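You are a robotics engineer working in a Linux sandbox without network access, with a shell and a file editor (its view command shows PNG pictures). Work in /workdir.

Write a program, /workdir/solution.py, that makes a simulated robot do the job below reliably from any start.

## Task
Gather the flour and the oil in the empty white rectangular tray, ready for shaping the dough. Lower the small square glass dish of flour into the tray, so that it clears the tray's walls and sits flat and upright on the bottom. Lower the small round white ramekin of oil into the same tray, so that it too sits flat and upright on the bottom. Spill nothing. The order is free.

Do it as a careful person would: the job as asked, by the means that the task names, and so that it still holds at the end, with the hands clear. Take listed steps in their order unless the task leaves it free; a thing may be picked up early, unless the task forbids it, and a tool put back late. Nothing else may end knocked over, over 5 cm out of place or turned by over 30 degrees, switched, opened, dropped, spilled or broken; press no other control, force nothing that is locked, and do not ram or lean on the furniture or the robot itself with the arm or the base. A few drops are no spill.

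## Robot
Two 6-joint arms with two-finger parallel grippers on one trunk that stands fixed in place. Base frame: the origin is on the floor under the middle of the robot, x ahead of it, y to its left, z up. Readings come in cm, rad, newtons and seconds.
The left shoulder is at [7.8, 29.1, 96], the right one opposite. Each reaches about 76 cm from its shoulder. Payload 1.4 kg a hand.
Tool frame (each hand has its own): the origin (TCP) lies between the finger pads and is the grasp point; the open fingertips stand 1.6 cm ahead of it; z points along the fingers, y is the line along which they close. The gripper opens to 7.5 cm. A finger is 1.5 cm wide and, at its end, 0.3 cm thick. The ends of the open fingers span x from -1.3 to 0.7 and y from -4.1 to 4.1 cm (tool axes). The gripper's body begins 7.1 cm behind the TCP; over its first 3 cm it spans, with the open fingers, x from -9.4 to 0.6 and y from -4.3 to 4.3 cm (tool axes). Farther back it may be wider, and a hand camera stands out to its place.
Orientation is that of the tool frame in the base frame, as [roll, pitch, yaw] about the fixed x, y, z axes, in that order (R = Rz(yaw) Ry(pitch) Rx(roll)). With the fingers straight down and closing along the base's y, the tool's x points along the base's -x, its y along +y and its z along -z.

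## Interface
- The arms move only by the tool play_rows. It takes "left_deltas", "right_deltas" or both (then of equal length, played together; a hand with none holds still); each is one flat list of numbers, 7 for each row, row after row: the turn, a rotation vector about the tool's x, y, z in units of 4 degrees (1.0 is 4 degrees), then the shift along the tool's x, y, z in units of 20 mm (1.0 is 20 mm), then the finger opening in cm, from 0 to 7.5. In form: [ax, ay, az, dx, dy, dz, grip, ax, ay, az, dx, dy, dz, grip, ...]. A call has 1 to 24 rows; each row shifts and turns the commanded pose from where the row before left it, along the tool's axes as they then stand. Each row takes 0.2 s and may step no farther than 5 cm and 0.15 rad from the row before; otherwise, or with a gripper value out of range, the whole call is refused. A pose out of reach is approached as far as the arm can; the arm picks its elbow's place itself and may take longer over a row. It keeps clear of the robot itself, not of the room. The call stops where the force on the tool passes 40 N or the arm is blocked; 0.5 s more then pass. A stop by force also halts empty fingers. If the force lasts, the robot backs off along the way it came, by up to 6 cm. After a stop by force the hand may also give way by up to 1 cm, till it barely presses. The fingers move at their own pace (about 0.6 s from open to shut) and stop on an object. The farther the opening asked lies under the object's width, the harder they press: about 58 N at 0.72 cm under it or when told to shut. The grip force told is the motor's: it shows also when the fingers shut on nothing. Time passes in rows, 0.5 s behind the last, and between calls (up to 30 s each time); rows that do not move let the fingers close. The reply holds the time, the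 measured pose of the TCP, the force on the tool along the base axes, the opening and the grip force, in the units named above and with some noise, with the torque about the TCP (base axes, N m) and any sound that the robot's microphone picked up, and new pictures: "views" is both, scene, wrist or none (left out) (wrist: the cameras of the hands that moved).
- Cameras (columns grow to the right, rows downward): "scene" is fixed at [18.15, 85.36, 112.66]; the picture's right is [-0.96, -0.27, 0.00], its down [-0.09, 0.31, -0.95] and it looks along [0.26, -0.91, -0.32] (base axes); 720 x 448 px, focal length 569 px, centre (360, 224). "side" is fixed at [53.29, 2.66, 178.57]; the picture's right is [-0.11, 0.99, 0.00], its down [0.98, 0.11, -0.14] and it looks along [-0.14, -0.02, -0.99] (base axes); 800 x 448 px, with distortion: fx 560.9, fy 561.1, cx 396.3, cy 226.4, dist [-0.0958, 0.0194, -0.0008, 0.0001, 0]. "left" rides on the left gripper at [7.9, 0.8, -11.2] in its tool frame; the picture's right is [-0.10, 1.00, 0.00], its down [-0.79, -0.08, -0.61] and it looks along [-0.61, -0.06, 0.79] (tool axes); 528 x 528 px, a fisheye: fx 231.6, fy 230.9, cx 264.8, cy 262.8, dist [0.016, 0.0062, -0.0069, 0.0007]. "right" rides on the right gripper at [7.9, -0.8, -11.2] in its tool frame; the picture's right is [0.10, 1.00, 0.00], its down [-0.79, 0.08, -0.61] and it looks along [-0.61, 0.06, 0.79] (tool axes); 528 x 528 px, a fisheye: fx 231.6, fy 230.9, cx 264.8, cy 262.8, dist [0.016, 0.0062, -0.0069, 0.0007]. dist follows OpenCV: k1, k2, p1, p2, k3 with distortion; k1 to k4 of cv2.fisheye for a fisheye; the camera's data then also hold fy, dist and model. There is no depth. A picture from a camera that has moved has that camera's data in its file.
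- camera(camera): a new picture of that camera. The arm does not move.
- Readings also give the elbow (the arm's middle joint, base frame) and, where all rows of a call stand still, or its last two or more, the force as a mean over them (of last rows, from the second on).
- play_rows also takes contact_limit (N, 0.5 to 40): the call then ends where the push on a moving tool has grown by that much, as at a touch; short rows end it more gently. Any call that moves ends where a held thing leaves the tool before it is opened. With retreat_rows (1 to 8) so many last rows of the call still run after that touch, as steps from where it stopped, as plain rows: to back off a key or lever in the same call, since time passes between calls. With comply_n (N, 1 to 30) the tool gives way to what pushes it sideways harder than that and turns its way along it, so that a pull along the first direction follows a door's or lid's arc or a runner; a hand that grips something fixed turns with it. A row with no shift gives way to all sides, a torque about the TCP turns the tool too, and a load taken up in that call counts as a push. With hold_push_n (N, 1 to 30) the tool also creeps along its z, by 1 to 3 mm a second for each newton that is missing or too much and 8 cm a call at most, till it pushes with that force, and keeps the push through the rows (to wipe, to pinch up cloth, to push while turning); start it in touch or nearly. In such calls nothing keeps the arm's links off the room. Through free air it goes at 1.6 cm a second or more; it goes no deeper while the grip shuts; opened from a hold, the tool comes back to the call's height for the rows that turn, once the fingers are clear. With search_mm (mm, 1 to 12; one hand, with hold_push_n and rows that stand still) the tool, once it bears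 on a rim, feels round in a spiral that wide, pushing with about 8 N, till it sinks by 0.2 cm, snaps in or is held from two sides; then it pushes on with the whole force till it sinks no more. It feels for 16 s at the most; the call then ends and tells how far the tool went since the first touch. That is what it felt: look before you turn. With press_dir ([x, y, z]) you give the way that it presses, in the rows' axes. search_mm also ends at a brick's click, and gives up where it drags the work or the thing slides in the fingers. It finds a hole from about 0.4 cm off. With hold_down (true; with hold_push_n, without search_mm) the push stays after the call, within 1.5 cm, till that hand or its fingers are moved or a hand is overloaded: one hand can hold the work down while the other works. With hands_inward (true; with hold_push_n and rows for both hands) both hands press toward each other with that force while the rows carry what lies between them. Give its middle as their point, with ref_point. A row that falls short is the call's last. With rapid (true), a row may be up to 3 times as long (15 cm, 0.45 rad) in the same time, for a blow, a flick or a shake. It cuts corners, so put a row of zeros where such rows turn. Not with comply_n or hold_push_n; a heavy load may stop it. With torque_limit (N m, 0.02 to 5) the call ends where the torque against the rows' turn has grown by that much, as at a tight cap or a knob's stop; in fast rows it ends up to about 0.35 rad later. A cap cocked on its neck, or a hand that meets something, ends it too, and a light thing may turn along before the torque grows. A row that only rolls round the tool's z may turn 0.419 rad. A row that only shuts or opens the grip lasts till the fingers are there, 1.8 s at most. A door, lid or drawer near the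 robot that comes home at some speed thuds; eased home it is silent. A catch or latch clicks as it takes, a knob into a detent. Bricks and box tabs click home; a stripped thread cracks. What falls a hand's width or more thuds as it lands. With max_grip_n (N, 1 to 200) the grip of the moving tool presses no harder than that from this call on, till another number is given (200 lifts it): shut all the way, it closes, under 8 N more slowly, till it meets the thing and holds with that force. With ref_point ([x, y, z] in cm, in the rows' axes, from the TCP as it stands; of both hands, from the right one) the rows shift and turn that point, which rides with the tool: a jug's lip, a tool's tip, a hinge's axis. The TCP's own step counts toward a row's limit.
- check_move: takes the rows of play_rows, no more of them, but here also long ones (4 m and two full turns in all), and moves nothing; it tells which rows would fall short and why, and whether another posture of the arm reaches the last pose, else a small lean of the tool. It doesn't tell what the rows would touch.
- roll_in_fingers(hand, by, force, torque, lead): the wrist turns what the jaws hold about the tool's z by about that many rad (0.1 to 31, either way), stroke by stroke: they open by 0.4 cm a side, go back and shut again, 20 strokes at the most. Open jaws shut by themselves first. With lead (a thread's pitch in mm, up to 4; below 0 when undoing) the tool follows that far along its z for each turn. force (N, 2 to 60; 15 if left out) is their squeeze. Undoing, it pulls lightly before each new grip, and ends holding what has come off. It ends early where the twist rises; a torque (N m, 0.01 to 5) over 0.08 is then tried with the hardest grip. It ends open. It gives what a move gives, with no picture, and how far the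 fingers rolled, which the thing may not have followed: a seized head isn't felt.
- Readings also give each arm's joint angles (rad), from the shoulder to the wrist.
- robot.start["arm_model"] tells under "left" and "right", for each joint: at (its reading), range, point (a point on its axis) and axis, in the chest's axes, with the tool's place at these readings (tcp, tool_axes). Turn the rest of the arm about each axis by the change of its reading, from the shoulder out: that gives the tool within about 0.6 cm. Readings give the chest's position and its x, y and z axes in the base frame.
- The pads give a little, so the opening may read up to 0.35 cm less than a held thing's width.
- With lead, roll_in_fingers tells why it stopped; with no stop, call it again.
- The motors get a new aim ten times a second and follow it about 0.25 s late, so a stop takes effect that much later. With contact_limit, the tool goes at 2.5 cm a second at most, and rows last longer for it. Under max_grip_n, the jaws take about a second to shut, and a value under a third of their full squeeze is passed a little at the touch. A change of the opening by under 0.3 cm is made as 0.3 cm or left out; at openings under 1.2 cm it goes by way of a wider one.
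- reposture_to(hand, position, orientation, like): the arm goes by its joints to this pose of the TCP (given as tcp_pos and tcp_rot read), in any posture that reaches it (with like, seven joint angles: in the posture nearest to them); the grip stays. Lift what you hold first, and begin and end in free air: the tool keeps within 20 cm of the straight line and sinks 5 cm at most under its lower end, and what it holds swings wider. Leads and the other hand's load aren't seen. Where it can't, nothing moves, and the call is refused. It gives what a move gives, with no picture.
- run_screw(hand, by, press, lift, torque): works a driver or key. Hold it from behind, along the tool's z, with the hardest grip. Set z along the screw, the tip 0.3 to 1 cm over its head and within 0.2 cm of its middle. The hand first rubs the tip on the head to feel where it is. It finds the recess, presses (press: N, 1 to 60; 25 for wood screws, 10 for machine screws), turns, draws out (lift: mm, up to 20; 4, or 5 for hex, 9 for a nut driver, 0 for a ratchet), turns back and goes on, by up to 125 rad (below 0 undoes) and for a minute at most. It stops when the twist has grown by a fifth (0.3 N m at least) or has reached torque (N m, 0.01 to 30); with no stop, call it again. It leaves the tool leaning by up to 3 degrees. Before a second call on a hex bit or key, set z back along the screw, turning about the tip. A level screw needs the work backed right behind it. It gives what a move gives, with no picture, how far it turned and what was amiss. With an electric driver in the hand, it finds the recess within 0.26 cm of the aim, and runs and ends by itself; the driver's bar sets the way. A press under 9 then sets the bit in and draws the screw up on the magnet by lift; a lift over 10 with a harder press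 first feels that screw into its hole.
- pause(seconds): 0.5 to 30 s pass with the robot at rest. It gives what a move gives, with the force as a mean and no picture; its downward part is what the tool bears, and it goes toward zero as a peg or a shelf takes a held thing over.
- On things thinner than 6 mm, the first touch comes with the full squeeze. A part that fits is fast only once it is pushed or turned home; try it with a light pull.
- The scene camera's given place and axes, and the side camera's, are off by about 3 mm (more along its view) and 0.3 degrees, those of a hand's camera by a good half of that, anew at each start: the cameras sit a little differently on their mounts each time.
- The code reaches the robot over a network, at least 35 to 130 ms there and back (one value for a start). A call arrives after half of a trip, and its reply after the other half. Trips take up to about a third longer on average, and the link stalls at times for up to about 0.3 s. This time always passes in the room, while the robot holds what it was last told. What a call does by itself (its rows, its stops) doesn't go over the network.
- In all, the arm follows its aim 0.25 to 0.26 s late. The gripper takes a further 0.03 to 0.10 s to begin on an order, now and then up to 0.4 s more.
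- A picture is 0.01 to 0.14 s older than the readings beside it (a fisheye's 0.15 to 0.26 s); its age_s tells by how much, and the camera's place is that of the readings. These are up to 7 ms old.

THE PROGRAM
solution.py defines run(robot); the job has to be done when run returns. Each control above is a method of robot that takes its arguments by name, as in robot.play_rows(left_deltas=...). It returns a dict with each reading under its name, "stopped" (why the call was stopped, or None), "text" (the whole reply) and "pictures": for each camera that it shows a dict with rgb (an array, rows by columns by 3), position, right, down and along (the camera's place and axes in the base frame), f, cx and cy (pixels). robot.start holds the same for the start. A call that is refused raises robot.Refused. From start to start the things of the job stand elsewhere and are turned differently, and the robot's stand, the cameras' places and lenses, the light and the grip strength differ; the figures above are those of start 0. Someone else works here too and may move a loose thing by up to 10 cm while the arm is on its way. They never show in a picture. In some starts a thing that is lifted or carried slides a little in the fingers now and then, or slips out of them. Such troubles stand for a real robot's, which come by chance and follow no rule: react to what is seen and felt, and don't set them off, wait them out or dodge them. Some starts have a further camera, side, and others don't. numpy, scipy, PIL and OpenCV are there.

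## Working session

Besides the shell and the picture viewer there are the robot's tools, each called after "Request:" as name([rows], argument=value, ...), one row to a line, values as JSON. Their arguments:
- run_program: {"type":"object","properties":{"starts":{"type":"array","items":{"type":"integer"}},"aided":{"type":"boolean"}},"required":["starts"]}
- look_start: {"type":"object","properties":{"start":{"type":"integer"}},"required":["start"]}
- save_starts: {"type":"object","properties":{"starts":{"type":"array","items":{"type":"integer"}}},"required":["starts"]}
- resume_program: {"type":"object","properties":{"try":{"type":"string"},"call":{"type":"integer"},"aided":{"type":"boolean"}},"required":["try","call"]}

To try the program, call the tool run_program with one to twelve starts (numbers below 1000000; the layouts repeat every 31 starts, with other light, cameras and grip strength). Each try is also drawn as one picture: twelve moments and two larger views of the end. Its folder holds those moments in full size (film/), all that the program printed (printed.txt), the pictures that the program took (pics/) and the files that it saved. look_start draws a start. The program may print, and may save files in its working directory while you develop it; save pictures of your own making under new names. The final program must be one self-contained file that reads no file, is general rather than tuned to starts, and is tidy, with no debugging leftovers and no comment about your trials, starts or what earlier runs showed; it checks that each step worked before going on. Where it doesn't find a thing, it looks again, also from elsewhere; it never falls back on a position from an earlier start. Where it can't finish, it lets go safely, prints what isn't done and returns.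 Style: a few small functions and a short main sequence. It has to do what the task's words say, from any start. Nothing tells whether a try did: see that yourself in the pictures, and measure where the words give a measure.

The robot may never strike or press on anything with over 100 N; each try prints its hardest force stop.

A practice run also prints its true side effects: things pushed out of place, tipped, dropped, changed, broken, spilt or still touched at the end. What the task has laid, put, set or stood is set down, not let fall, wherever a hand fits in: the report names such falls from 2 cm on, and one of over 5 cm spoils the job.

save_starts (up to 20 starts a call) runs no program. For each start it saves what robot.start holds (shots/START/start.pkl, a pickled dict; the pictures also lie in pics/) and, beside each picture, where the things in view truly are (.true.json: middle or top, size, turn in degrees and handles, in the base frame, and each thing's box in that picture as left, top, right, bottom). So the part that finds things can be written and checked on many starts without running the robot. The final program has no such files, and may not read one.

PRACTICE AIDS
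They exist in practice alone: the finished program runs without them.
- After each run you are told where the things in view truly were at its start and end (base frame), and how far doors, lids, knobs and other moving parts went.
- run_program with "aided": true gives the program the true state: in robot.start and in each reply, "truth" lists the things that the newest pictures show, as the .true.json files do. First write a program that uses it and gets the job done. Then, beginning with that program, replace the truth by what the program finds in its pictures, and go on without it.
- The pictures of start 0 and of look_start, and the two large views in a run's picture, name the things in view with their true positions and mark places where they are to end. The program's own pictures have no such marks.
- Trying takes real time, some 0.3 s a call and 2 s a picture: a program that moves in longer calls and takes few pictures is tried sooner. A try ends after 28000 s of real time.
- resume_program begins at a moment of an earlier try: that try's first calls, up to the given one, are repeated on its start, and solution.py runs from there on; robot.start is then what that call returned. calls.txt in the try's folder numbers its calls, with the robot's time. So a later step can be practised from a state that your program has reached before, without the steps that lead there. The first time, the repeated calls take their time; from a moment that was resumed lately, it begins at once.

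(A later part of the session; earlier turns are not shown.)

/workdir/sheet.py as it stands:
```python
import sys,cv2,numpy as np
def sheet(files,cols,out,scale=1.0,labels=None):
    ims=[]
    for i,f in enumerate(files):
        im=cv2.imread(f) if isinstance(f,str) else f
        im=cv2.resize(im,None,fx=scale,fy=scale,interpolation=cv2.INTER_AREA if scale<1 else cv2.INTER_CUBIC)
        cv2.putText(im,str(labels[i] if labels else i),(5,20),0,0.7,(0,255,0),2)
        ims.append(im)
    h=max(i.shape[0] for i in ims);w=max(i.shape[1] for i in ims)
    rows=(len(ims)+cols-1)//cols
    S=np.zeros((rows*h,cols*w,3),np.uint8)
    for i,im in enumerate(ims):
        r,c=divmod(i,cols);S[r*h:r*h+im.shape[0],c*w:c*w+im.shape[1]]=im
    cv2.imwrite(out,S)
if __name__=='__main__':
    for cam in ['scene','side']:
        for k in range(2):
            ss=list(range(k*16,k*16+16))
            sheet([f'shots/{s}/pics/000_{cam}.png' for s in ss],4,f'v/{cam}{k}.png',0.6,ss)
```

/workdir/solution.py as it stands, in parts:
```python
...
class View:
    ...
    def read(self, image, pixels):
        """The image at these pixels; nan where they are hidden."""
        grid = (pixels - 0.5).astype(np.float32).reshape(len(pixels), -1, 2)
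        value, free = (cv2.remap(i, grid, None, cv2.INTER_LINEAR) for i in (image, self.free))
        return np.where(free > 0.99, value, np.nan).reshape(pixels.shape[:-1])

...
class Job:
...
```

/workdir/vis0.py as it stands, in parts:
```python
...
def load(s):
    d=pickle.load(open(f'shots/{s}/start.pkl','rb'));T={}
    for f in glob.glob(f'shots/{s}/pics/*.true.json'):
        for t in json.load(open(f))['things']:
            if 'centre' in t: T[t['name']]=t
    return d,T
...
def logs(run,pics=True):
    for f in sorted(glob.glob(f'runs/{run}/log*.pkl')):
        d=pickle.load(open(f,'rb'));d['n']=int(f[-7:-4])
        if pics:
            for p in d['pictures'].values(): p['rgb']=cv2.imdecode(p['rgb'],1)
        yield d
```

```bash
cd /workdir; cat data.py; echo ------; cat replay.py; echo ------; cat grips.py; echo ------; cat rel.py; echo -----; cat tl.py; echo ----; cat t7.py
```

```text
from tdet import *
import glob
def pictures(pattern,want):
    seen=set()
    for run in sorted(sum([glob.glob('runs/'+p) for p in pattern.split()],[])):
        T={};run=run[5:]
        for d in logs(run,False):
            for t in d.get('truth') or []:
                if 'centre' in t:T[t['name']]=t
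            tag=d.get('tag','');ns=[n for n in d['pictures'] if n in BASES]
            if not ns or not d['n'] or not want(tag):continue
            n=ns[0];key=(run.split('_')[1],n,tuple(np.round(np.array(d[n+'_tcp_pos'])/3)),tuple(np.round(T['oil dish']['centre'])),tuple(np.round(T['flour tub']['centre'])))
            if key in seen: continue
            seen.add(key);p=d['pictures'][n];p['rgb']=cv2.imdecode(p['rgb'],1)
            yield run,d,mkhand(d,n),{k:Thing(k,np.array([*T[NAMES[k]]['centre'][:2],T[NAMES[k]]['centre'][2]-T[NAMES[k]]['size'][2]/2]),np.radians(T[NAMES[k]]['yaw'])) for k in NAMES}
------
"""replay a logged run with the run's own solution (or core) and draw each fit"""
import sys,types,traceback
from vis0 import *
from sheet import sheet
np.set_printoptions(precision=1,suppress=True,linewidth=220)
run=sys.argv[1];a=int(sys.argv[2]) if len(sys.argv)>2 else 0;b=int(sys.argv[3]) if len(sys.argv)>3 else 999
src=open(f'runs/{run}/solution.py').read().split('import pickle as _pickle')[0]
M=types.ModuleType('m');sys.modules['m']=M;exec(compile(src,'sol','exec'),M.__dict__)
L=list(logs(run));NAMES={'flour dish':'flour tub','ramekin':'oil dish','tray':'dough tray'}
class End(BaseException):pass
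class Robot:
    Refused=type('Refused',(Exception,),{})
    def __init__(s): s.start=L[0];s.n=0
    def __getattr__(s,name):
        def f(**kw):
            s.n+=1
            if s.n>=len(L) or s.n>b: raise End
            return L[s.n]
        return f
rb=Robot();ims={};truth={}
fit0=M.fit
def fit(view,kind,place,axes,prior,*r,**k):
    out=fit0(view,kind,place,axes,prior,*r,**k)
    if rb.n>=a:
        for d in L[:rb.n+1]:
            for t in d.get('truth') or []:
                if 'centre' in t: truth[t['name']]=t
        who=[f.name for f in traceback.extract_stack() if f.filename=='sol']
        im=ims.setdefault(rb.n,view.camera['rgb'][:340,:,::-1].copy());p,A,m,seen=out[:4]
        t=truth.get(NAMES[kind.name]);inhand='check_load' in who
        lean=np.eye(3) if inhand else M.turn(np.cross(A[:,2],M.UP));q=view.tcp+lean@(p-view.tcp)
        e=(q+A[:,2]*(t['size'][2]/2 if inhand else 0)-t['centre']) if t else np.zeros(3)
        if not inhand: e[2]=q[2]-76
        if not('detect' in who and m<.55):
            print(rb.n,'/'.join(who[-3:]),kind.name[0],'m%.2f s%.2f'%(m,seen),'err',e,'tilt',np.degrees(A[:2,2]),'yaw%.0f'%(np.degrees(M.wrap(np.arctan2(A[1,0],A[0,0])-np.radians(t['yaw']),kind.period)) if kind.period and t else 0))
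            pts=M.outline(kind.body,A.T@(view.eye-p))[0]
            for u in view.project(p+pts@A.T): cv2.circle(im,tuple(int(x) for x in u),1,{'f':(0,255,0),'r':(255,0,255),'t':(255,0,0)}[kind.name[0]],-1)
    return out
M.fit=fit
try: M.run(rb)
except End: pass
except Exception as e: print('EXC',repr(e))
if ims: sheet(list(ims.values()),min(4,len(ims)),'v/a.png',0.9,list(ims))
------
import sys
from vis0 import *
np.set_printoptions(precision=1,suppress=True,linewidth=220)
for run in sorted(sum([glob.glob('runs/'+p) for p in sys.argv[1:]],[])):
    run=run[5:];T={};g=None;prev=None
    for d in logs(run,False):
        old=dict(T)
        for t in d.get('truth') or []:
            if 'centre' in t:T[t['name']]=t
        h='left' if 'left_deltas' in d['kw'] else 'right';tag=d['tag']
        p=np.array(d[h+'_tcp_pos']);R=Rot.from_euler('xyz',d[h+'_tcp_rot']).as_matrix()
        for n in('flour tub','oil dish','dough tray'):
            if n in old and (not g or g['n']!=n) and np.linalg.norm(np.subtract(old[n]['centre'],T[n]['centre']))>1.0 and not tag.endswith('take/grip'):
                print('   %s call %d %s: %s moved by %s'%(run,d['n'],tag[-26:],n,np.subtract(T[n]['centre'],old[n]['centre'])))
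        if tag.endswith('take/grip'):
            n=min(('flour tub','oil dish'),key=lambda n:np.linalg.norm(np.array(T[n]['centre'])-p))
            g=dict(n=n,call=d['n'],t=d['clock'],w=d[h+'_grip_width'],F=d[h+'_grip_force'],z=p[2],tilt=np.degrees(np.arccos(-R[2,2])),push=np.linalg.norm(np.subtract(T[n]['centre'],old[n]['centre'])),rel=[],tl=[],H=[],W=[])
        elif g:
            t=T[g['n']];w=d[h+'_grip_width']
            if w<0.2 or 'let_go' in tag:
                rel=np.array(g['rel']);jump=np.linalg.norm(np.diff(rel,axis=0),axis=1) if len(rel)>1 else np.zeros(1)
                print('%s %s%s c%d w%.2f>%.2f F%.0f z%.1f t%.0f push%.1f | %s c%d +%.0fs h%.1f>%.1f maxtilt%.0f jump%.1f end%s t%.0f'%(run[4:],g['n'][0],h[0],g['call'],g['w'],(g['W'] or [0])[-1],g['F'],g['z'],g['tilt'],g['push'],'SLIP' if w<.2 else 'down',d['n'],d['clock']-g['t'],(g['H'] or [0])[-1],p[2]-g['z'],max(g['tl'] or [0]),jump.max(),np.array(t['centre']),t.get('tilt',0)));g=None
            else:
                g['rel'].append(R.T@(np.array(t['centre'])-p));g['tl'].append(t.get('tilt',0));g['H'].append(t['centre'][2]-t['size'][2]/2-76);g['W'].append(w)
------
import sys
from vis0 import *
from sheet import sheet
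np.set_printoptions(precision=1,suppress=True,linewidth=220)
ims=[];lab=[]
for spec in sys.argv[1:]:
    run,a,b,n=spec.split(',');n={'f':'flour tub','o':'oil dish'}[n];T={};last=None
    for d in logs(run):
        for t in d.get('truth') or []:
            if 'centre' in t:T[t['name']]=t
        if not int(a)<=d['n']<=int(b):continue
        h='left' if 'left_deltas' in d['kw'] else 'right';p=np.array(d[h+'_tcp_pos']);R=Rot.from_euler('xyz',d[h+'_tcp_rot']).as_matrix();t=T[n]
        rel=R.T@(t['centre']-p)
        if last is None or np.linalg.norm(rel-last)>.3 or d['pictures']: print(run,d['n'],d['tag'][-22:],'w%.2f'%d[h+'_grip_width'],'rel',rel,'z%.1f tilt%.0f'%(t['centre'][2],t.get('tilt',0)))
        last=rel
        if d['pictures']: ims.append(d['pictures'][h]['rgb'][:340,:,::-1].copy());lab.append(d['n'])
print(t)
sheet(ims,5,'v/a.png',0.72,lab)
-----
import sys
from vis0 import *
from sheet import sheet
np.set_printoptions(precision=1,suppress=True,linewidth=220)
run=sys.argv[1];a=int(sys.argv[2]) if len(sys.argv)>2 else 0;b=int(sys.argv[3]) if len(sys.argv)>3 else 999
ims=[];lab=[]
for d in logs(run):
    if not a<=d['n']<=b: continue
    kw=d['kw'];h='left' if 'left_deltas' in kw else 'right'
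    R=Rot.from_euler('xyz',d[h+'_tcp_rot']).as_matrix()
    tr=''
    for t in d.get('truth') or []:
        if t['name'] in('flour tub','oil dish') and 'centre' in t: tr+=' %s%s y%.0f t%.0f'%(t['name'][0],np.array(t['centre']),t['yaw'],t.get('tilt',0))
    note=[k for k in d if 'reach' in k]
    print(d['n'],'%.0f'%d['clock'],d['tag'][-34:],h[0],np.array(d[h+'_tcp_pos']),'t%.0f'%np.degrees(np.arccos(-R[2,2])),'w%.2f'%d[h+'_grip_width'],'Fz%.0f'%d[h+'_ft_force'][2],tr,(d['stopped'] or '')[:70],'OOR' if note else '',d.get('sound',''))
    for n,p in d['pictures'].items():
        if d['n'] and n in('left','right'): ims.append(p['rgb'][:340,:,::-1].copy());lab.append(f"{d['n']} {d['tag'].split('/')[-2] if '/' in d['tag'] else ''}")
if ims: sheet(ims,4,'v/a.png',0.9,lab)
----
from data import *
import pickle
rows=[];intray=[]
for run,d,h,T in pictures(sys.argv[1],lambda t:'survey' in t):
    v=View(h)
    for k in NAMES:
        for g in likely_places(v,k,v.tcp+12*v.axes[2],45):
            f=sight(v,g)
            if not f: continue
            e=f.thing.distance(T[k]);rows.append((k.name,run,d['n'],e,quality(f),f.match,f.seen,f.oil,f.rough,np.linalg.norm(f.thing.place-v.eye),*f.thing.place[:2]))
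    f=detect(v,TRAY,v.tcp+12*v.axes[2],45)
    if quality(f)>.7 and np.linalg.norm(f.thing.place-v.eye)<53:
        h.learn_lean(f);v=View(h);tray=f.thing
        grid = np.mgrid[-4:4.1:0.5, -10:10.1:0.5, 0:1].reshape(3, -1).T @ tray.axes.T + tray.place + UP * TRAY_FLOOR
        c=contents(v,tray);o=np.nanmax(oiliness(v,grid,tray.axes));r=np.nan_to_num(roughness(v,grid,tray.axes))
        if OIL in c: r[c[OIL].gap(grid)<3.5]=0
        for k,sc in((OIL,o),(FLOUR,r.max())):
            e=np.linalg.norm(((c[k].place-tray.place)-(T[k].place-T[TRAY].place))[:2]) if k in c else np.nan
            intray.append((k.name,run,d['n'],T[TRAY].holds(T[k]),sc,e))
pickle.dump((rows,intray),open('t7.pkl','wb'))
for name in('tray','flour dish','ramekin'):
    R=[r for r in rows if r[0]==name];tr=np.array([r[4:10] for r in R if r[3]<5 and r[4]>.5]);
    print(name,len(tr),'true pct 2/10/50: q',np.percentile(tr[:,0],[2,10,50]).round(2).tolist(),'oil',np.nanpercentile(tr[:,3],[0,2,10,50,100]).round(2).tolist(),'rough',np.nanpercentile(tr[:,4],[0,2,10,50,100]).round(2).tolist())
    ok={'tray':lambda r:r[8]<.3 or 1,'flour dish':lambda r:r[7]<.07,'ramekin':lambda r:r[7]>.1}[name]
    for r in sorted([r for r in R if r[3]>=5 and ok(r)],key=lambda r:-r[4])[:7]: print('   false',r[1],r[2],'e%.0f q%.2f m%.2f s%.2f oil%.2f rough%.2f d%.0f at %.0f %.0f'%r[3:])
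for name in('flour dish','ramekin'):
    I=[r for r in intray if r[0]==name]
    print(name,'in: low',[(r[1][4:],r[2],round(r[4],2)) for r in sorted([r for r in I if r[3]],key=lambda r:r[4])[:4]],'err',[(r[1][4:],r[2],round(r[5],1)) for r in sorted([r for r in I if r[3] and r[5]==r[5]],key=lambda r:-r[5])[:4]],'out: high',[(r[1][4:],r[2],round(r[4],2)) for r in sorted([r for r in I if not r[3]],key=lambda r:-r[4])[:3]])
```

```bash
cd /workdir; cat tdet.py | head -40; cat vis0.py | head -40; python replay.py 008_start2 0 999 | grep -v genexpr | grep ' t m' | head -60
```

```text
import core,time,sys
from core import *
from vis0 import logs,load
from sheet import sheet
np.set_printoptions(precision=1,suppress=True,linewidth=200)
NAMES={FLOUR:'flour tub',OIL:'oil dish',TRAY:'dough tray'}
class R: pass
def mkhand(d,name):
    r=R();r.start=d;return Hand(r,name)
def draw(view,kind,thing,lean,im):
    place=view.tcp+lean.T@(thing.place-view.tcp);axes=lean.T@thing.axes
    pts=outline(kind.body,axes.T@(view.eye-place))[0]
    for u in view.project(place+pts@axes.T): cv2.circle(im,tuple(int(x) for x in u),1,{FLOUR:(0,255,0),OIL:(255,0,255),TRAY:(255,0,0)}[kind],-1)
if __name__=='__main__':
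  for run in['005_start0','005_start4','005_start6','005_start10','006_start0','006_start3','006_start6']:
    T={}
    for d in logs(run):
        for t in d.get('truth') or []:
            if 'centre' in t:T[t['name']]=t
        if not('survey' in d.get('tag','') or d.get('tag')=='look'):continue
        for n in d['pictures']:
            if n not in BASES: continue
            h=mkhand(d,n);v=View(h);out=[]
            for k in NAMES:
                t0=time.time();f=detect(v,k,v.tcp+12*v.axes[2],45);t=T[NAMES[k]]
                out.append('%s q%.2f o%.2f e%.1f'%(k.name[0],quality(f),f.oil,np.linalg.norm((f.thing.place-t['centre'])[:2])) if f else k.name[0]+' none')
            if quality(f)>.6:
                h.learn_lean(f);c=contents(View(h),f.thing);out+=['IN %s %s'%(k.name[0],(x.place-T[NAMES[k]]['centre'])[:2]) for k,x in c.items()]
            print(run[4:],d['n'],' | '.join(out),'%.1fs'%(time.time()-t0))
import numpy as np,cv2,pickle,json,glob
from scipy.spatial.transform import Rotation as Rot
def project(c,P):
    X=(P-c['position'])@np.array([c['right'],c['down'],c['along']]).T
    x,y,z=X[...,0],X[...,1],X[...,2];k=c.get('dist',np.zeros(5))
    if c.get('model')=='fisheye':
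        rho=np.hypot(x,y)+1e-9;t=np.arctan2(rho,z);s=t*np.polyval([*k[::-1],1],t*t)/rho
        u,v=x*s,y*s
    else:
        x,y=x/z,y/z;r=x*x+y*y;s=1+k[0]*r+k[1]*r*r+k[4]*r**3
        u=x*s+2*k[2]*x*y+k[3]*(r+2*x*x);v=y*s+k[2]*(r+2*y*y)+2*k[3]*x*y
    return np.stack([c['cx']+c['f']*u,c['cy']+c.get('fy',c['f'])*v],-1)
def load(s):
    d=pickle.load(open(f'shots/{s}/start.pkl','rb'));T={}
    for f in glob.glob(f'shots/{s}/pics/*.true.json'):
        for t in json.load(open(f))['things']:
            if 'centre' in t: T[t['name']]=t
    return d,T
def rz(a): return Rot.from_euler('z',a).as_matrix()
def logs(run,pics=True):
    for f in sorted(glob.glob(f'runs/{run}/log*.pkl')):
        d=pickle.load(open(f,'rb'));d['n']=int(f[-7:-4])
        if pics:
            for p in d['pictures'].values(): p['rgb']=cv2.imdecode(p['rgb'],1)
        yield d
8 approach/relocate/sight t m0.93 s0.41 err [2.2 2.2 0.2] tilt [0.5 0.1] yaw-4
20 carry/relocate/sight t m0.92 s0.33 err [2.6 3.  0. ] tilt [ 0.1 -0.3] yaw-3
23 carry/relocate/sight t m0.90 s0.36 err [ 2.   2.6 -0. ] tilt [-0.2 -0.4] yaw-2
25 carry/relocate/sight t m0.86 s0.35 err [0.6 1.5 0. ] tilt [-0.5 -0.7] yaw-2
27 carry/relocate/sight t m0.92 s0.57 err [0.  0.5 0.3] tilt [-0.4 -1.5] yaw-3
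44 approach/relocate/sight t m0.00 s0.00 err [ 0.2 -1.2  0. ] tilt [-0.  0.] yaw2
59 carry/relocate/sight t m0.00 s0.00 err [ 0.2 -1.2  0. ] tilt [-0.  0.] yaw2
61 carry/relocate/sight t m0.00 s0.00 err [ 0.2 -1.2  0. ] tilt [-0.  0.] yaw2
63 carry/relocate/sight t m0.71 s0.23 err [1.4 1.3 0.8] tilt [ 2.3 -2.4] yaw5
65 carry/relocate/sight t m0.52 s0.38 err [1.5 2.1 0.9] tilt [ 2.2 -1.9] yaw1
78 approach/relocate/sight t m0.93 s0.66 err [1.1 2.7 0. ] tilt [2.2 3.5] yaw-6
80 approach/relocate/sight t m0.94 s0.47 err [2.1 3.3 0.1] tilt [ 1.  -0.1] yaw-6
90 carry/relocate/sight t m0.81 s0.34 err [1.8 4.4 0. ] tilt [0.5 0.6] yaw-5
92 carry/relocate/sight t m0.66 s0.33 err [4.3 5.8 0.2] tilt [-0.9 -0.7] yaw-6
95 carry/relocate/sight t m0.80 s0.28 err [5.2 5.8 0.2] tilt [ 0.4 -0.9] yaw-6
97 carry/relocate/sight t m0.72 s0.35 err [4.8 5.4 0.6] tilt [ 1.5 -0.7] yaw-5
```

```bash
cd /workdir; python replay.py 008_start2 60 100 | grep -v genexpr | grep -v detect | head -40; python tl.py 008_start2 74 104 | cut -c1-170 >/tmp/tl.txt; cat /tmp/tl.txt; python replay.py 008_start2 60 100 >/dev/null
```

```text
61 shift/carry/check_load r m0.86 s0.80 err [-0.7  0.2  0.9] tilt [ 0.5 -0.1] yaw0
61 carry/relocate/sight t m0.00 s0.00 err [ 0.2 -1.2  0. ] tilt [-0.  0.] yaw2
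63 shift/carry/check_load r m0.88 s0.80 err [-0.9  0.2  0.9] tilt [0.2 0.1] yaw0
63 carry/relocate/sight t m0.71 s0.23 err [1.4 1.3 0.8] tilt [ 2.3 -2.4] yaw5
65 shift/carry/check_load r m0.92 s0.80 err [-0.9  0.2  0.8] tilt [-0.3 -0.1] yaw0
65 carry/relocate/sight t m0.52 s0.38 err [1.5 2.1 0.9] tilt [ 2.2 -1.9] yaw1
78 approach/relocate/sight t m0.93 s0.66 err [1.1 2.7 0. ] tilt [2.2 3.5] yaw-6
78 approach/relocate/sight r m0.95 s1.00 err [-0.4 -0.3  0.4] tilt [-0.2 -0.1] yaw0
80 approach/relocate/sight t m0.94 s0.47 err [2.1 3.3 0.1] tilt [ 1.  -0.1] yaw-6
80 approach/relocate/sight r m0.96 s1.00 err [ 0.3 -0.3  0.5] tilt [-0.1 -0.7] yaw0
82 take/relocate/sight r m0.95 s0.93 err [0.2 0.2 0.5] tilt [-0.  -0.4] yaw0
85 take/relocate/sight r m0.95 s0.84 err [-0.   0.5  0.5] tilt [-0.1 -0.7] yaw0
90 shift/carry/check_load r m0.92 s0.74 err [0.  0.6 0.5] tilt [-0.9  0.5] yaw0
90 carry/relocate/sight t m0.81 s0.34 err [1.8 4.4 0. ] tilt [0.5 0.6] yaw-5
92 shift/carry/check_load r m0.81 s0.74 err [0.  0.7 0.7] tilt [0.2 0.2] yaw0
92 carry/relocate/sight t m0.66 s0.33 err [4.3 5.8 0.2] tilt [-0.9 -0.7] yaw-6
95 shift/carry/check_load r m0.76 s0.74 err [-0.1  0.7  0.7] tilt [0.9 1.1] yaw0
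95 carry/relocate/sight t m0.80 s0.28 err [5.2 5.8 0.2] tilt [ 0.4 -0.9] yaw-6
97 shift/carry/check_load r m0.59 s0.74 err [-0.5  0.6  1. ] tilt [-1.8 -1.1] yaw0
97 carry/relocate/sight t m0.72 s0.35 err [4.8 5.4 0.6] tilt [ 1.5 -0.7] yaw-5
74 125 survey/hover/move l [ 28.8  15.7 108.5] t17 w7.51 Fz-6  f[29.3  9.4 79. ] y-141 t0 o[56.2 -1.8 78.3] y23 t0   
75 126 survey/look l [ 28.8  15.7 108.5] t17 w7.51 Fz-4  f[29.3  9.4 79. ] y-141 t0 o[56.2 -1.8 78.3] y23 t0   
76 129 t/approach/call_up/park/hover/move l [ 29.   43.9 106. ] t15 w7.51 Fz-3  f[29.3  9.4 79. ] y-141 t0 o[56.2 -1.8 78.3] y23 t0   
77 134 shift/approach/move r [50.  -2.7 91.7] t33 w3.19 Fz0  f[29.3  9.4 79. ] y-141 t0 o[56.2 -1.8 78.3] y23 t0   
78 135 shift/approach/look r [50.  -2.6 91.6] t33 w3.19 Fz-1  f[29.3  9.4 79. ] y-141 t0 o[56.2 -1.8 78.3] y23 t0   
79 136 shift/approach/move r [53.9 -6.9 91.8] t35 w3.19 Fz1  f[29.3  9.4 79. ] y-141 t0 o[56.2 -1.8 78.3] y23 t0   
80 137 shift/approach/look r [53.9 -6.9 91.8] t35 w3.19 Fz1  f[29.3  9.4 79. ] y-141 t0 o[56.2 -1.8 78.3] y23 t0   
81 140 shift/take/move r [58.1 -6.2 84.9] t37 w3.19 Fz-0  f[29.3  9.4 79. ] y-141 t0 o[56.2 -1.8 78.3] y23 t0   
82 140 shift/take/look r [58.1 -6.2 84.9] t37 w3.19 Fz-0  f[29.3  9.4 79. ] y-141 t0 o[56.2 -1.8 78.3] y23 t0   
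83 142 shift/take/move r [58.5 -5.5 83.7] t39 w3.19 Fz2  f[29.3  9.4 79. ] y-141 t0 o[56.2 -1.8 78.3] y23 t0   
84 144 shift/take/move r [58.2 -5.4 80.8] t39 w3.19 Fz2  f[29.3  9.4 79. ] y-141 t0 o[56.2 -1.8 78.3] y23 t0   
85 144 shift/take/look r [58.2 -5.4 80.8] t39 w3.19 Fz2  f[29.3  9.4 79. ] y-141 t0 o[56.2 -1.8 78.3] y23 t0   
86 146 shift/take/grip r [58.1 -5.2 80.8] t39 w0.62 Fz3  f[29.3  9.4 79. ] y-141 t0 o[56.4 -2.2 78.3] y25 t0   
87 148 shift/carry/bring/move r [57.5 -5.3 81.3] t37 w0.59 Fz-3  f[29.3  9.4 79. ] y-141 t0 o[55.7 -2.5 78.5] y26 t3   
88 150 shift/carry/bring/move r [57.1 -5.5 82.6] t36 w0.59 Fz-4  f[29.3  9.4 79. ] y-141 t0 o[55.2 -2.8 79.6] y27 t5   
89 151 shift/carry/bring/move r [57.9 -5.  83.8] t39 w0.59 Fz-3  f[29.3  9.4 79. ] y-141 t0 o[56.2 -2.2 80.8] y26 t4   
90 152 shift/carry/check_load/look r [57.9 -5.  83.8] t39 w0.59 Fz-4  f[29.3  9.4 79. ] y-141 t0 o[56.2 -2.2 80.8] y26 t5   
91 154 shift/carry/bring/move r [53.1  2.6 84. ] t38 w0.59 Fz-4  f[29.3  9.4 79. ] y-141 t0 o[51.1  5.2 81. ] y30 t4   
92 155 shift/carry/check_load/look r [53.   2.7 84.1] t38 w0.59 Fz-4  f[29.3  9.4 79. ] y-141 t0 o[51.1  5.2 81. ] y30 t4   
93 157 shift/carry/bring/move r [53.2  2.8 88.2] t38 w0.59 Fz-5  f[29.3  9.4 79. ] y-141 t0 o[51.2  5.4 85.1] y30 t4   
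94 159 shift/carry/bring/move r [49.6 11.  90.6] t41 w0.59 Fz-4  f[29.3  9.4 79. ] y-141 t0 o[47.7 13.5 87.5] y33 t5   
95 160 shift/carry/check_load/look r [49.6 11.  90.6] t41 w0.59 Fz-2  f[29.3  9.4 79. ] y-141 t0 o[47.7 13.5 87.5] y33 t5   
96 162 shift/carry/bring/move r [45.7 19.  88.7] t42 w0.59 Fz-4  f[29.3  9.4 79. ] y-141 t0 o[43.9 21.3 85.3] y36 t6   
97 163 shift/carry/check_load/look r [45.7 19.  88.7] t42 w0.59 Fz-2  f[29.3  9.4 79. ] y-141 t0 o[43.9 21.3 85.3] y36 t6   
98 165 shift/set_down/bring/move r [46.  19.3 87.7] t39 w0.59 Fz-2  f[29.3  9.4 79. ] y-141 t0 o[43.8 21.7 84.5] y37 t3   
99 166 shift/set_down/bring/move r [46.6 20.1 86.3] t42 w0.59 Fz3  f[29.3  9.4 79. ] y-141 t0 o[44.3 22.6 83.3] y37 t4   
100 168 shift/set_down/bring/move r [46.6 20.  86.1] t43 w0.59 Fz8  f[29.3  9.5 79. ] y-141 t0 o[44.3 22.6 83.3] y37 t5   
101 171 shift/set_down/bring/move r [47.5 21.1 85.9] t46 w0.59 Fz14  f[30.5 10.6 79. ] y-141 t0 o[45.5 23.7 83.4] y37 t9   
102 172 shift/set_down r [47.8 21.3 85.9] t48 w0.59 Fz15  f[30.8 10.8 79. ] y-141 t0 o[45.8 24.  83.4] y37 t10   
103 174 shift/let_go/grip r [47.6 20.9 84. ] t45 w2.40 Fz10  f[30.9 10.8 79. ] y-141 t0 o[45.5 23.7 83.4] y38 t17   
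104 176 shift/let_go/move r [46.3 19.2 83. ] t38 w2.40 Fz3  f[30.9 10.8 79. ] y-141 t0 o[44.1 21.1 82.1] y53 t28   
```

View /workdir/v/a.png

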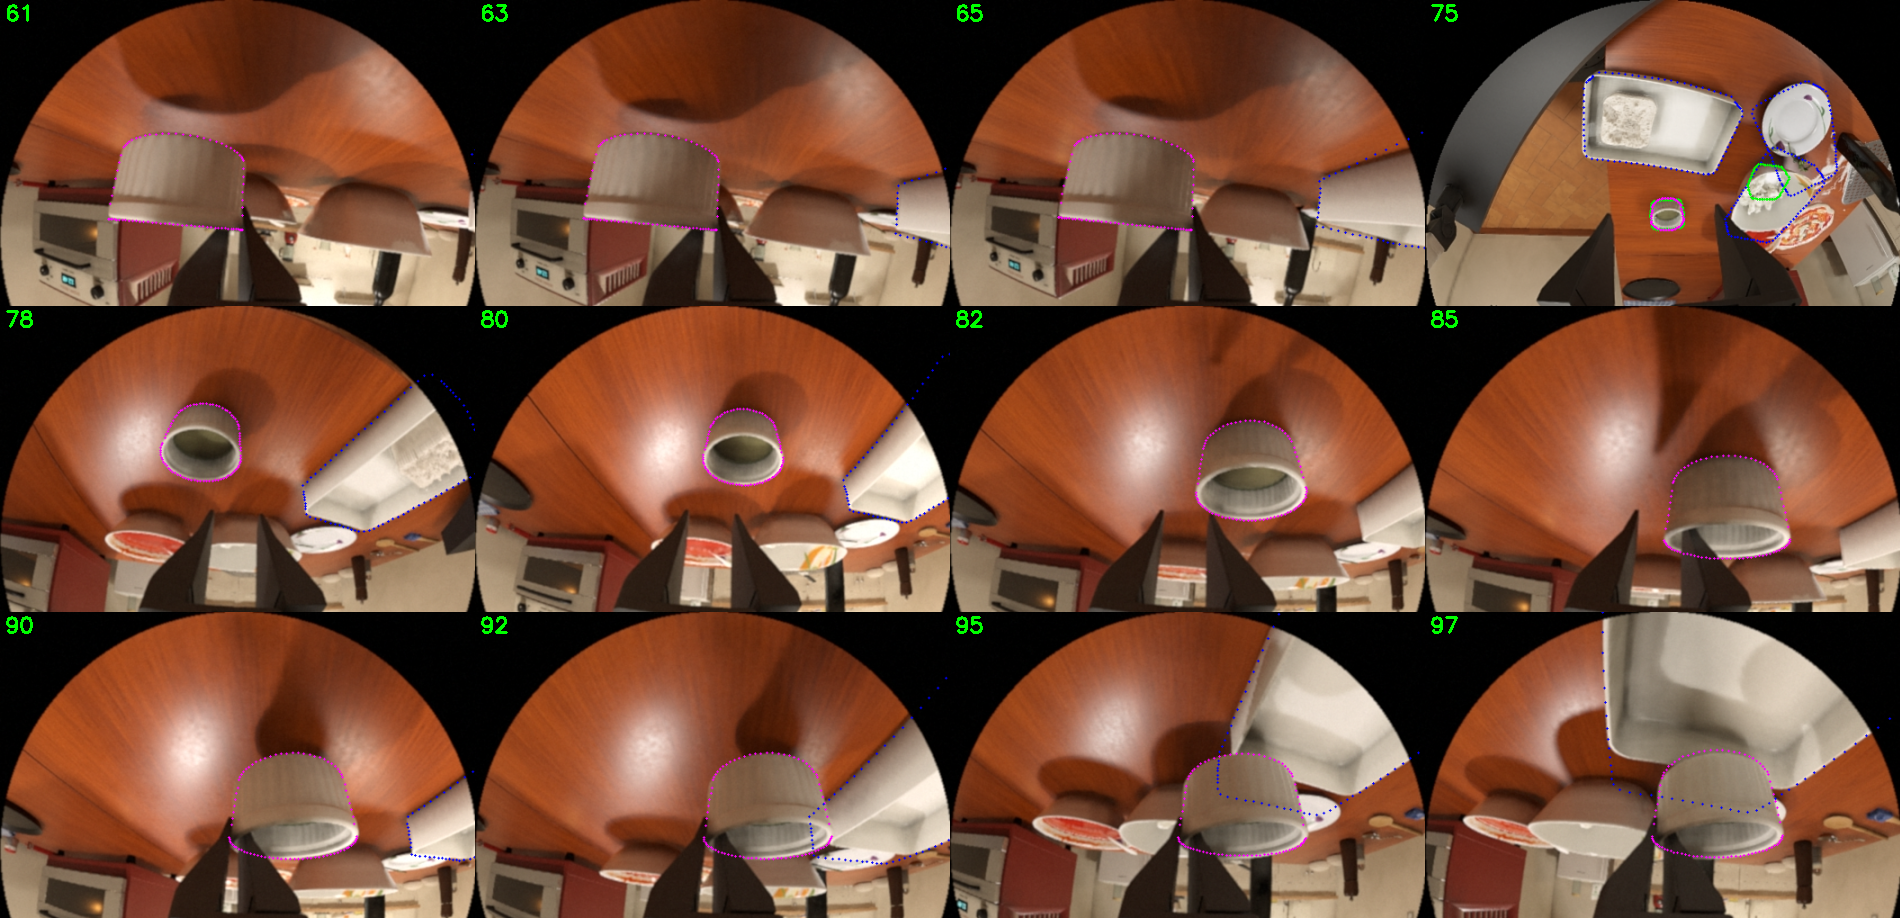

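```bash
cd /workdir; python grips.py '006*' '007*' '008*' | cut -c1-150
```

```text
start0 fl c16 w0.68>0.68 F58 z81.0 t23 push0.1 | down c30 +23s h0.4>0.6 maxtilt4 jump0.2 end[55.4 28.9 79. ] t0
start0 or c43 w0.50>0.50 F58 z80.7 t23 push0.1 | down c54 +20s h0.0>0.1 maxtilt4 jump0.2 end[50.2 -1.7 78.3] t0
start3 fl c16 w0.70>0.70 F50 z80.7 t23 push0.4 | SLIP c19 +5s h1.7>3.8 maxtilt4 jump0.0 end[47.4  2.3 78.6] t0
start6 fr c20 w0.68>0.68 F55 z81.0 t20 push0.2 | down c37 +26s h0.4>0.6 maxtilt5 jump0.4 end[45.7 -2.3 79. ] t0
start0 fl c16 w0.68>0.68 F58 z81.2 t24 push0.3 | down c33 +26s h0.5>0.4 maxtilt4 jump0.3 end[55.7 28.6 79. ] t0
start0 or c49 w0.50>0.50 F58 z80.5 t22 push0.4 | down c62 +21s h0.1>0.2 maxtilt4 jump0.2 end[50.3 -1.7 78.3] t0
start10 fl c22 w0.68>0.65 F55 z81.2 t26 push0.1 | down c42 +28s h0.4>1.5 maxtilt15 jump2.6 end[39.8 12.8 79. ] t0
start10 or c72 w0.53>0.53 F55 z80.4 t63 push0.7 | SLIP c75 +5s h0.1>3.8 maxtilt1 jump0.3 end[73.3 -5.1 78.3] t0
start10 or c109 w0.61>0.57 F55 z80.4 t60 push0.9 | down c123 +21s h0.2>0.0 maxtilt6 jump0.2 end[55.3  4.4 78.3] t0
start10 ol c137 w0.49>0.46 F54 z81.1 t30 push0.1 | down c156 +28s h0.4>0.2 maxtilt4 jump0.4 end[31.6 21.8 78.7] t0
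start2 fr c22 w0.70>0.70 F55 z81.3 t20 push0.1 | down c38 +24s h0.4>0.8 maxtilt4 jump0.3 end[28.9  9.2 79. ] t0
start2 or c56 w0.73>0.68 F55 z81.2 t61 push0.6 | down c69 +20s h0.2>0.4 maxtilt4 jump0.2 end[57.4 -3.3 78.3] t0
start3 fl c15 w0.70>0.66 F50 z80.7 t22 push0.1 | down c30 +23s h0.4>0.3 maxtilt3 jump0.3 end[38.4 16.6 79. ] t0
start6 fr c16 w0.68>0.66 F54 z81.1 t22 push0.2 | down c36 +30s h0.4>1.7 maxtilt14 jump2.3 end[45.5 -2.3 79. ] t0
start6 or c51 w0.58>0.49 F54 z80.6 t24 push0.3 | SLIP c57 +9s h3.8>4.5 maxtilt4 jump0.2 end[ 45.  -46.9  78.3] t0
start0 fl c16 w0.62>0.62 F58 z80.9 t24 push0.4 | down c33 +26s h0.7>1.0 maxtilt7 jump0.3 end[55.5 28.9 79. ] t0
start0 or c49 w0.50>0.47 F58 z80.6 t22 push0.4 | down c62 +21s h0.0>0.1 maxtilt4 jump0.2 end[50.4 -1.5 78.3] t0
start0 ol c76 w0.57>0.57 F58 z81.1 t27 push0.1 | down c94 +27s h0.5>0.1 maxtilt4 jump0.2 end[43.8 26.5 78.7] t0
start2 fr c16 w0.65>0.65 F55 z80.9 t20 push0.1 | down c33 +25s h0.5>0.8 maxtilt4 jump0.3 end[29.3  9.4 79. ] t0
start2 or c55 w0.73>0.70 F55 z81.3 t61 push0.7 | down c69 +21s h0.4>0.0 maxtilt6 jump0.2 end[56.2 -1.8 78.3] t0
   008_start2 call 101 shift/set_down/bring/move: flour tub moved by [1.2 1.1 0. ]
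   008_start2 call 101 shift/set_down/bring/move: dough tray moved by [1.3 1.2 0. ]
start2 or c86 w0.62>0.59 F55 z80.8 t39 push0.4 | down c103 +28s h5.1>3.2 maxtilt10 jump0.3 end[45.5 23.7 83.4] t17
   008_start2 call 104 shift/let_go/move: oil dish moved by [-1.4 -2.6 -1.3]
   008_start2 call 105 shift/let_go/move: oil dish moved by [ 0.7 -1.5 -1.1]
start3 fl c15 w0.70>0.70 F50 z80.6 t23 push0.1 | SLIP c19 +7s h2.1>9.1 maxtilt4 jump0.1 end[47.1  0.3 78.6] t0
start3 fl c37 w0.66>0.66 F50 z80.8 t24 push0.4 | SLIP c42 +7s h3.0>8.7 maxtilt3 jump0.1 end[47.5  2.1 78.6] t0
start3 fl c60 w0.70>0.70 F50 z80.7 t23 push0.0 | SLIP c64 +7s h0.7>8.7 maxtilt10 jump1.4 end[46.4 -1.8 78.6] t0
start3 fl c82 w0.66>0.70 F50 z80.9 t24 push0.0 | down c99 +25s h0.5>0.5 maxtilt8 jump0.5 end[37.6 17.5 79. ] t0
start3 or c115 w0.59>0.59 F50 z80.5 t43 push0.3 | SLIP c120 +8s h2.3>5.1 maxtilt2 jump0.1 end[ 62.3 -14.8  78.3] t0
start3 or c138 w0.59>0.59 F50 z80.5 t43 push0.3 | SLIP c143 +8s h2.7>5.6 maxtilt3 jump0.2 end[59.5 -9.1 78.3] t0
start3 or c159 w0.66>0.45 F50 z80.5 t38 push0.2 | down c182 +37s h0.0>0.2 maxtilt7 jump0.6 end[50.2  3.5 78.3] t0
start3 ol c196 w0.63>0.59 F50 z80.2 t17 push0.4 | SLIP c200 +6s h2.5>8.2 maxtilt5 jump0.1 end[51.9  7.4 78.3] t0
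start3 ol c215 w0.66>0.66 F50 z80.3 t17 push0.2 | down c233 +26s h0.5>-0.8 maxtilt6 jump0.3 end[30.3 26.1 78.7] t0
start4 fr c16 w0.68>0.68 F54 z81.5 t52 push0.1 | down c29 +20s h0.1>1.0 maxtilt5 jump0.3 end[60.3 -6.6 78.6] t0
start4 fr c47 w0.68>0.68 F54 z81.5 t38 push0.2 | down c63 +26s h0.1>0.6 maxtilt4 jump0.9 end[59.4  1.8 78.6] t0
start4 fl c81 w0.68>0.68 F54 z80.9 t29 push0.1 | down c99 +28s h0.4>0.4 maxtilt4 jump0.2 end[44.2 13.5 79. ] t0
start4 or c115 w0.50>0.50 F54 z81.2 t35 push0.2 | down c139 +38s h0.6>0.7 maxtilt4 jump0.3 end[34.4 21.2 78.7] t0
start6 fr c16 w0.66>0.66 F54 z80.9 t22 push0.2 | SLIP c22 +10s h3.4>7.5 maxtilt4 jump0.3 end[ 44.6 -30.4  78.6] t0
start7 fr c14 w0.65>0.65 F54 z80.8 t27 push0.1 | SLIP c20 +11s h7.2>8.9 maxtilt7 jump0.4 end[50.8 -7.3 78.6] t0
start7 fr c39 w0.62>0.65 F53 z80.8 t27 push0.2 | SLIP c43 +6s h0.6>8.7 maxtilt7 jump2.1 end[ 51.  -10.4  78.6] t0
start7 fr c62 w0.60>0.60 F54 z80.6 t27 push0.2 | SLIP c66 +7s h2.2>9.4 maxtilt4 jump0.3 end[ 53.1 -13.5  78.6] t0
start7 fr c84 w0.68>0.68 F54 z81.2 t24 push0.1 | SLIP c88 +7s h2.4>8.4 maxtilt3 jump0.1 end[52.3 -9.  78.6] t0
start7 fr c107 w0.62>0.60 F54 z80.7 t27 push0.4 | down c126 +30s h0.4>0.8 maxtilt6 jump0.4 end[31.6 14.2 79. ] t0
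start7 or c143 w0.65>0.60 F54 z81.4 t60 push0.3 | down c157 +22s h0.4>0.5 maxtilt6 jump0.3 end[55.9 -8.6 78.3] t0
start7 or c172 w0.52>0.44 F54 z80.7 t28 push0.1 | down c189 +26s h0.5>-0.7 maxtilt4 jump0.2 end[42.9  9.  78.7] t0
```

```bash
cd /workdir; cat > cap.py <<'EOF'
"""replay runs and capture the state at each relocate / check_load"""
import sys,types,traceback,copy,os
from vis0 import *
NAMES={'flour dish':'flour tub','ramekin':'oil dish','tray':'dough tray'}
class End(BaseException):pass
def capture(run):
    src=open(f'runs/{run}/solution.py').read().split('import pickle as _pickle')[0]
    M=types.ModuleType('m');sys.modules['m']=M;exec(compile(src,'sol','exec'),M.__dict__)
    L=list(logs(run));out=[]
    class Robot:
        Refused=type('Refused',(Exception,),{})
        def __init__(s): s.start=L[0];s.n=0
        def __getattr__(s,name):
            def f(**kw):
                s.n+=1
                if s.n>=len(L): raise End
                return L[s.n]
            return f
    rb=Robot();old=M.Job.relocate
    def relocate(job,view,kind,*a,**k):
        T={}
        for d in L[:rb.n+1]:
            for t in d.get('truth') or []:
                if 'centre' in t and t['name'] in NAMES.values(): T[t['name']]=t
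        h=job.hand;d=L[rb.n]
        rec=dict(run=run,n=rb.n,kind=kind.name,hand=h.name,lean=h.lean.copy(),load=h.load and (h.load[0].name,h.load[1].copy(),h.load[2].copy()),T=T,
                 things={k.name:(t.place.copy(),t.yaw) for k,t in job.things.items()},who=traceback.extract_stack()[-2].name,
                 d={k:v for k,v in d.items() if k not in('truth','text')})
        r=old(job,view,kind,*a,**k);rec['after']={k.name:(t.place.copy(),t.yaw) for k,t in job.things.items()};out.append(rec);return r
    M.Job.relocate=relocate;M.print=lambda *a:None
    try: M.run(rb)
    except End: pass
    return out
if __name__=='__main__':
    os.makedirs('caps',exist_ok=True)
    for run in sorted(sum([glob.glob('runs/'+p) for p in sys.argv[1:]],[])):
        run=run[5:]
        if not os.path.exists(f'caps/{run}.pkl'):
            o=capture(run);pickle.dump(o,open(f'caps/{run}.pkl','wb'));print(run,len(o))
EOF
export OMP_NUM_THREADS=1 OPENBLAS_NUM_THREADS=1; (time python cap.py '007*') > /tmp/c1.txt 2>&1 & (time python cap.py '008*') > /tmp/c2.txt 2>&1; wait; cat /tmp/c1.txt /tmp/c2.txt
```

```text
007_start0 32
007_start10 31
007_start2 35
007_start3 25
007_start4 38
007_start6 56

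real	1m57.627s
user	1m53.392s
sys	0m2.922s
008_start0 25
008_start2 26
008_start3 57
008_start4 34
008_start6 96
008_start7 45

real	1m10.621s
user	1m6.608s
sys	0m2.787s
```

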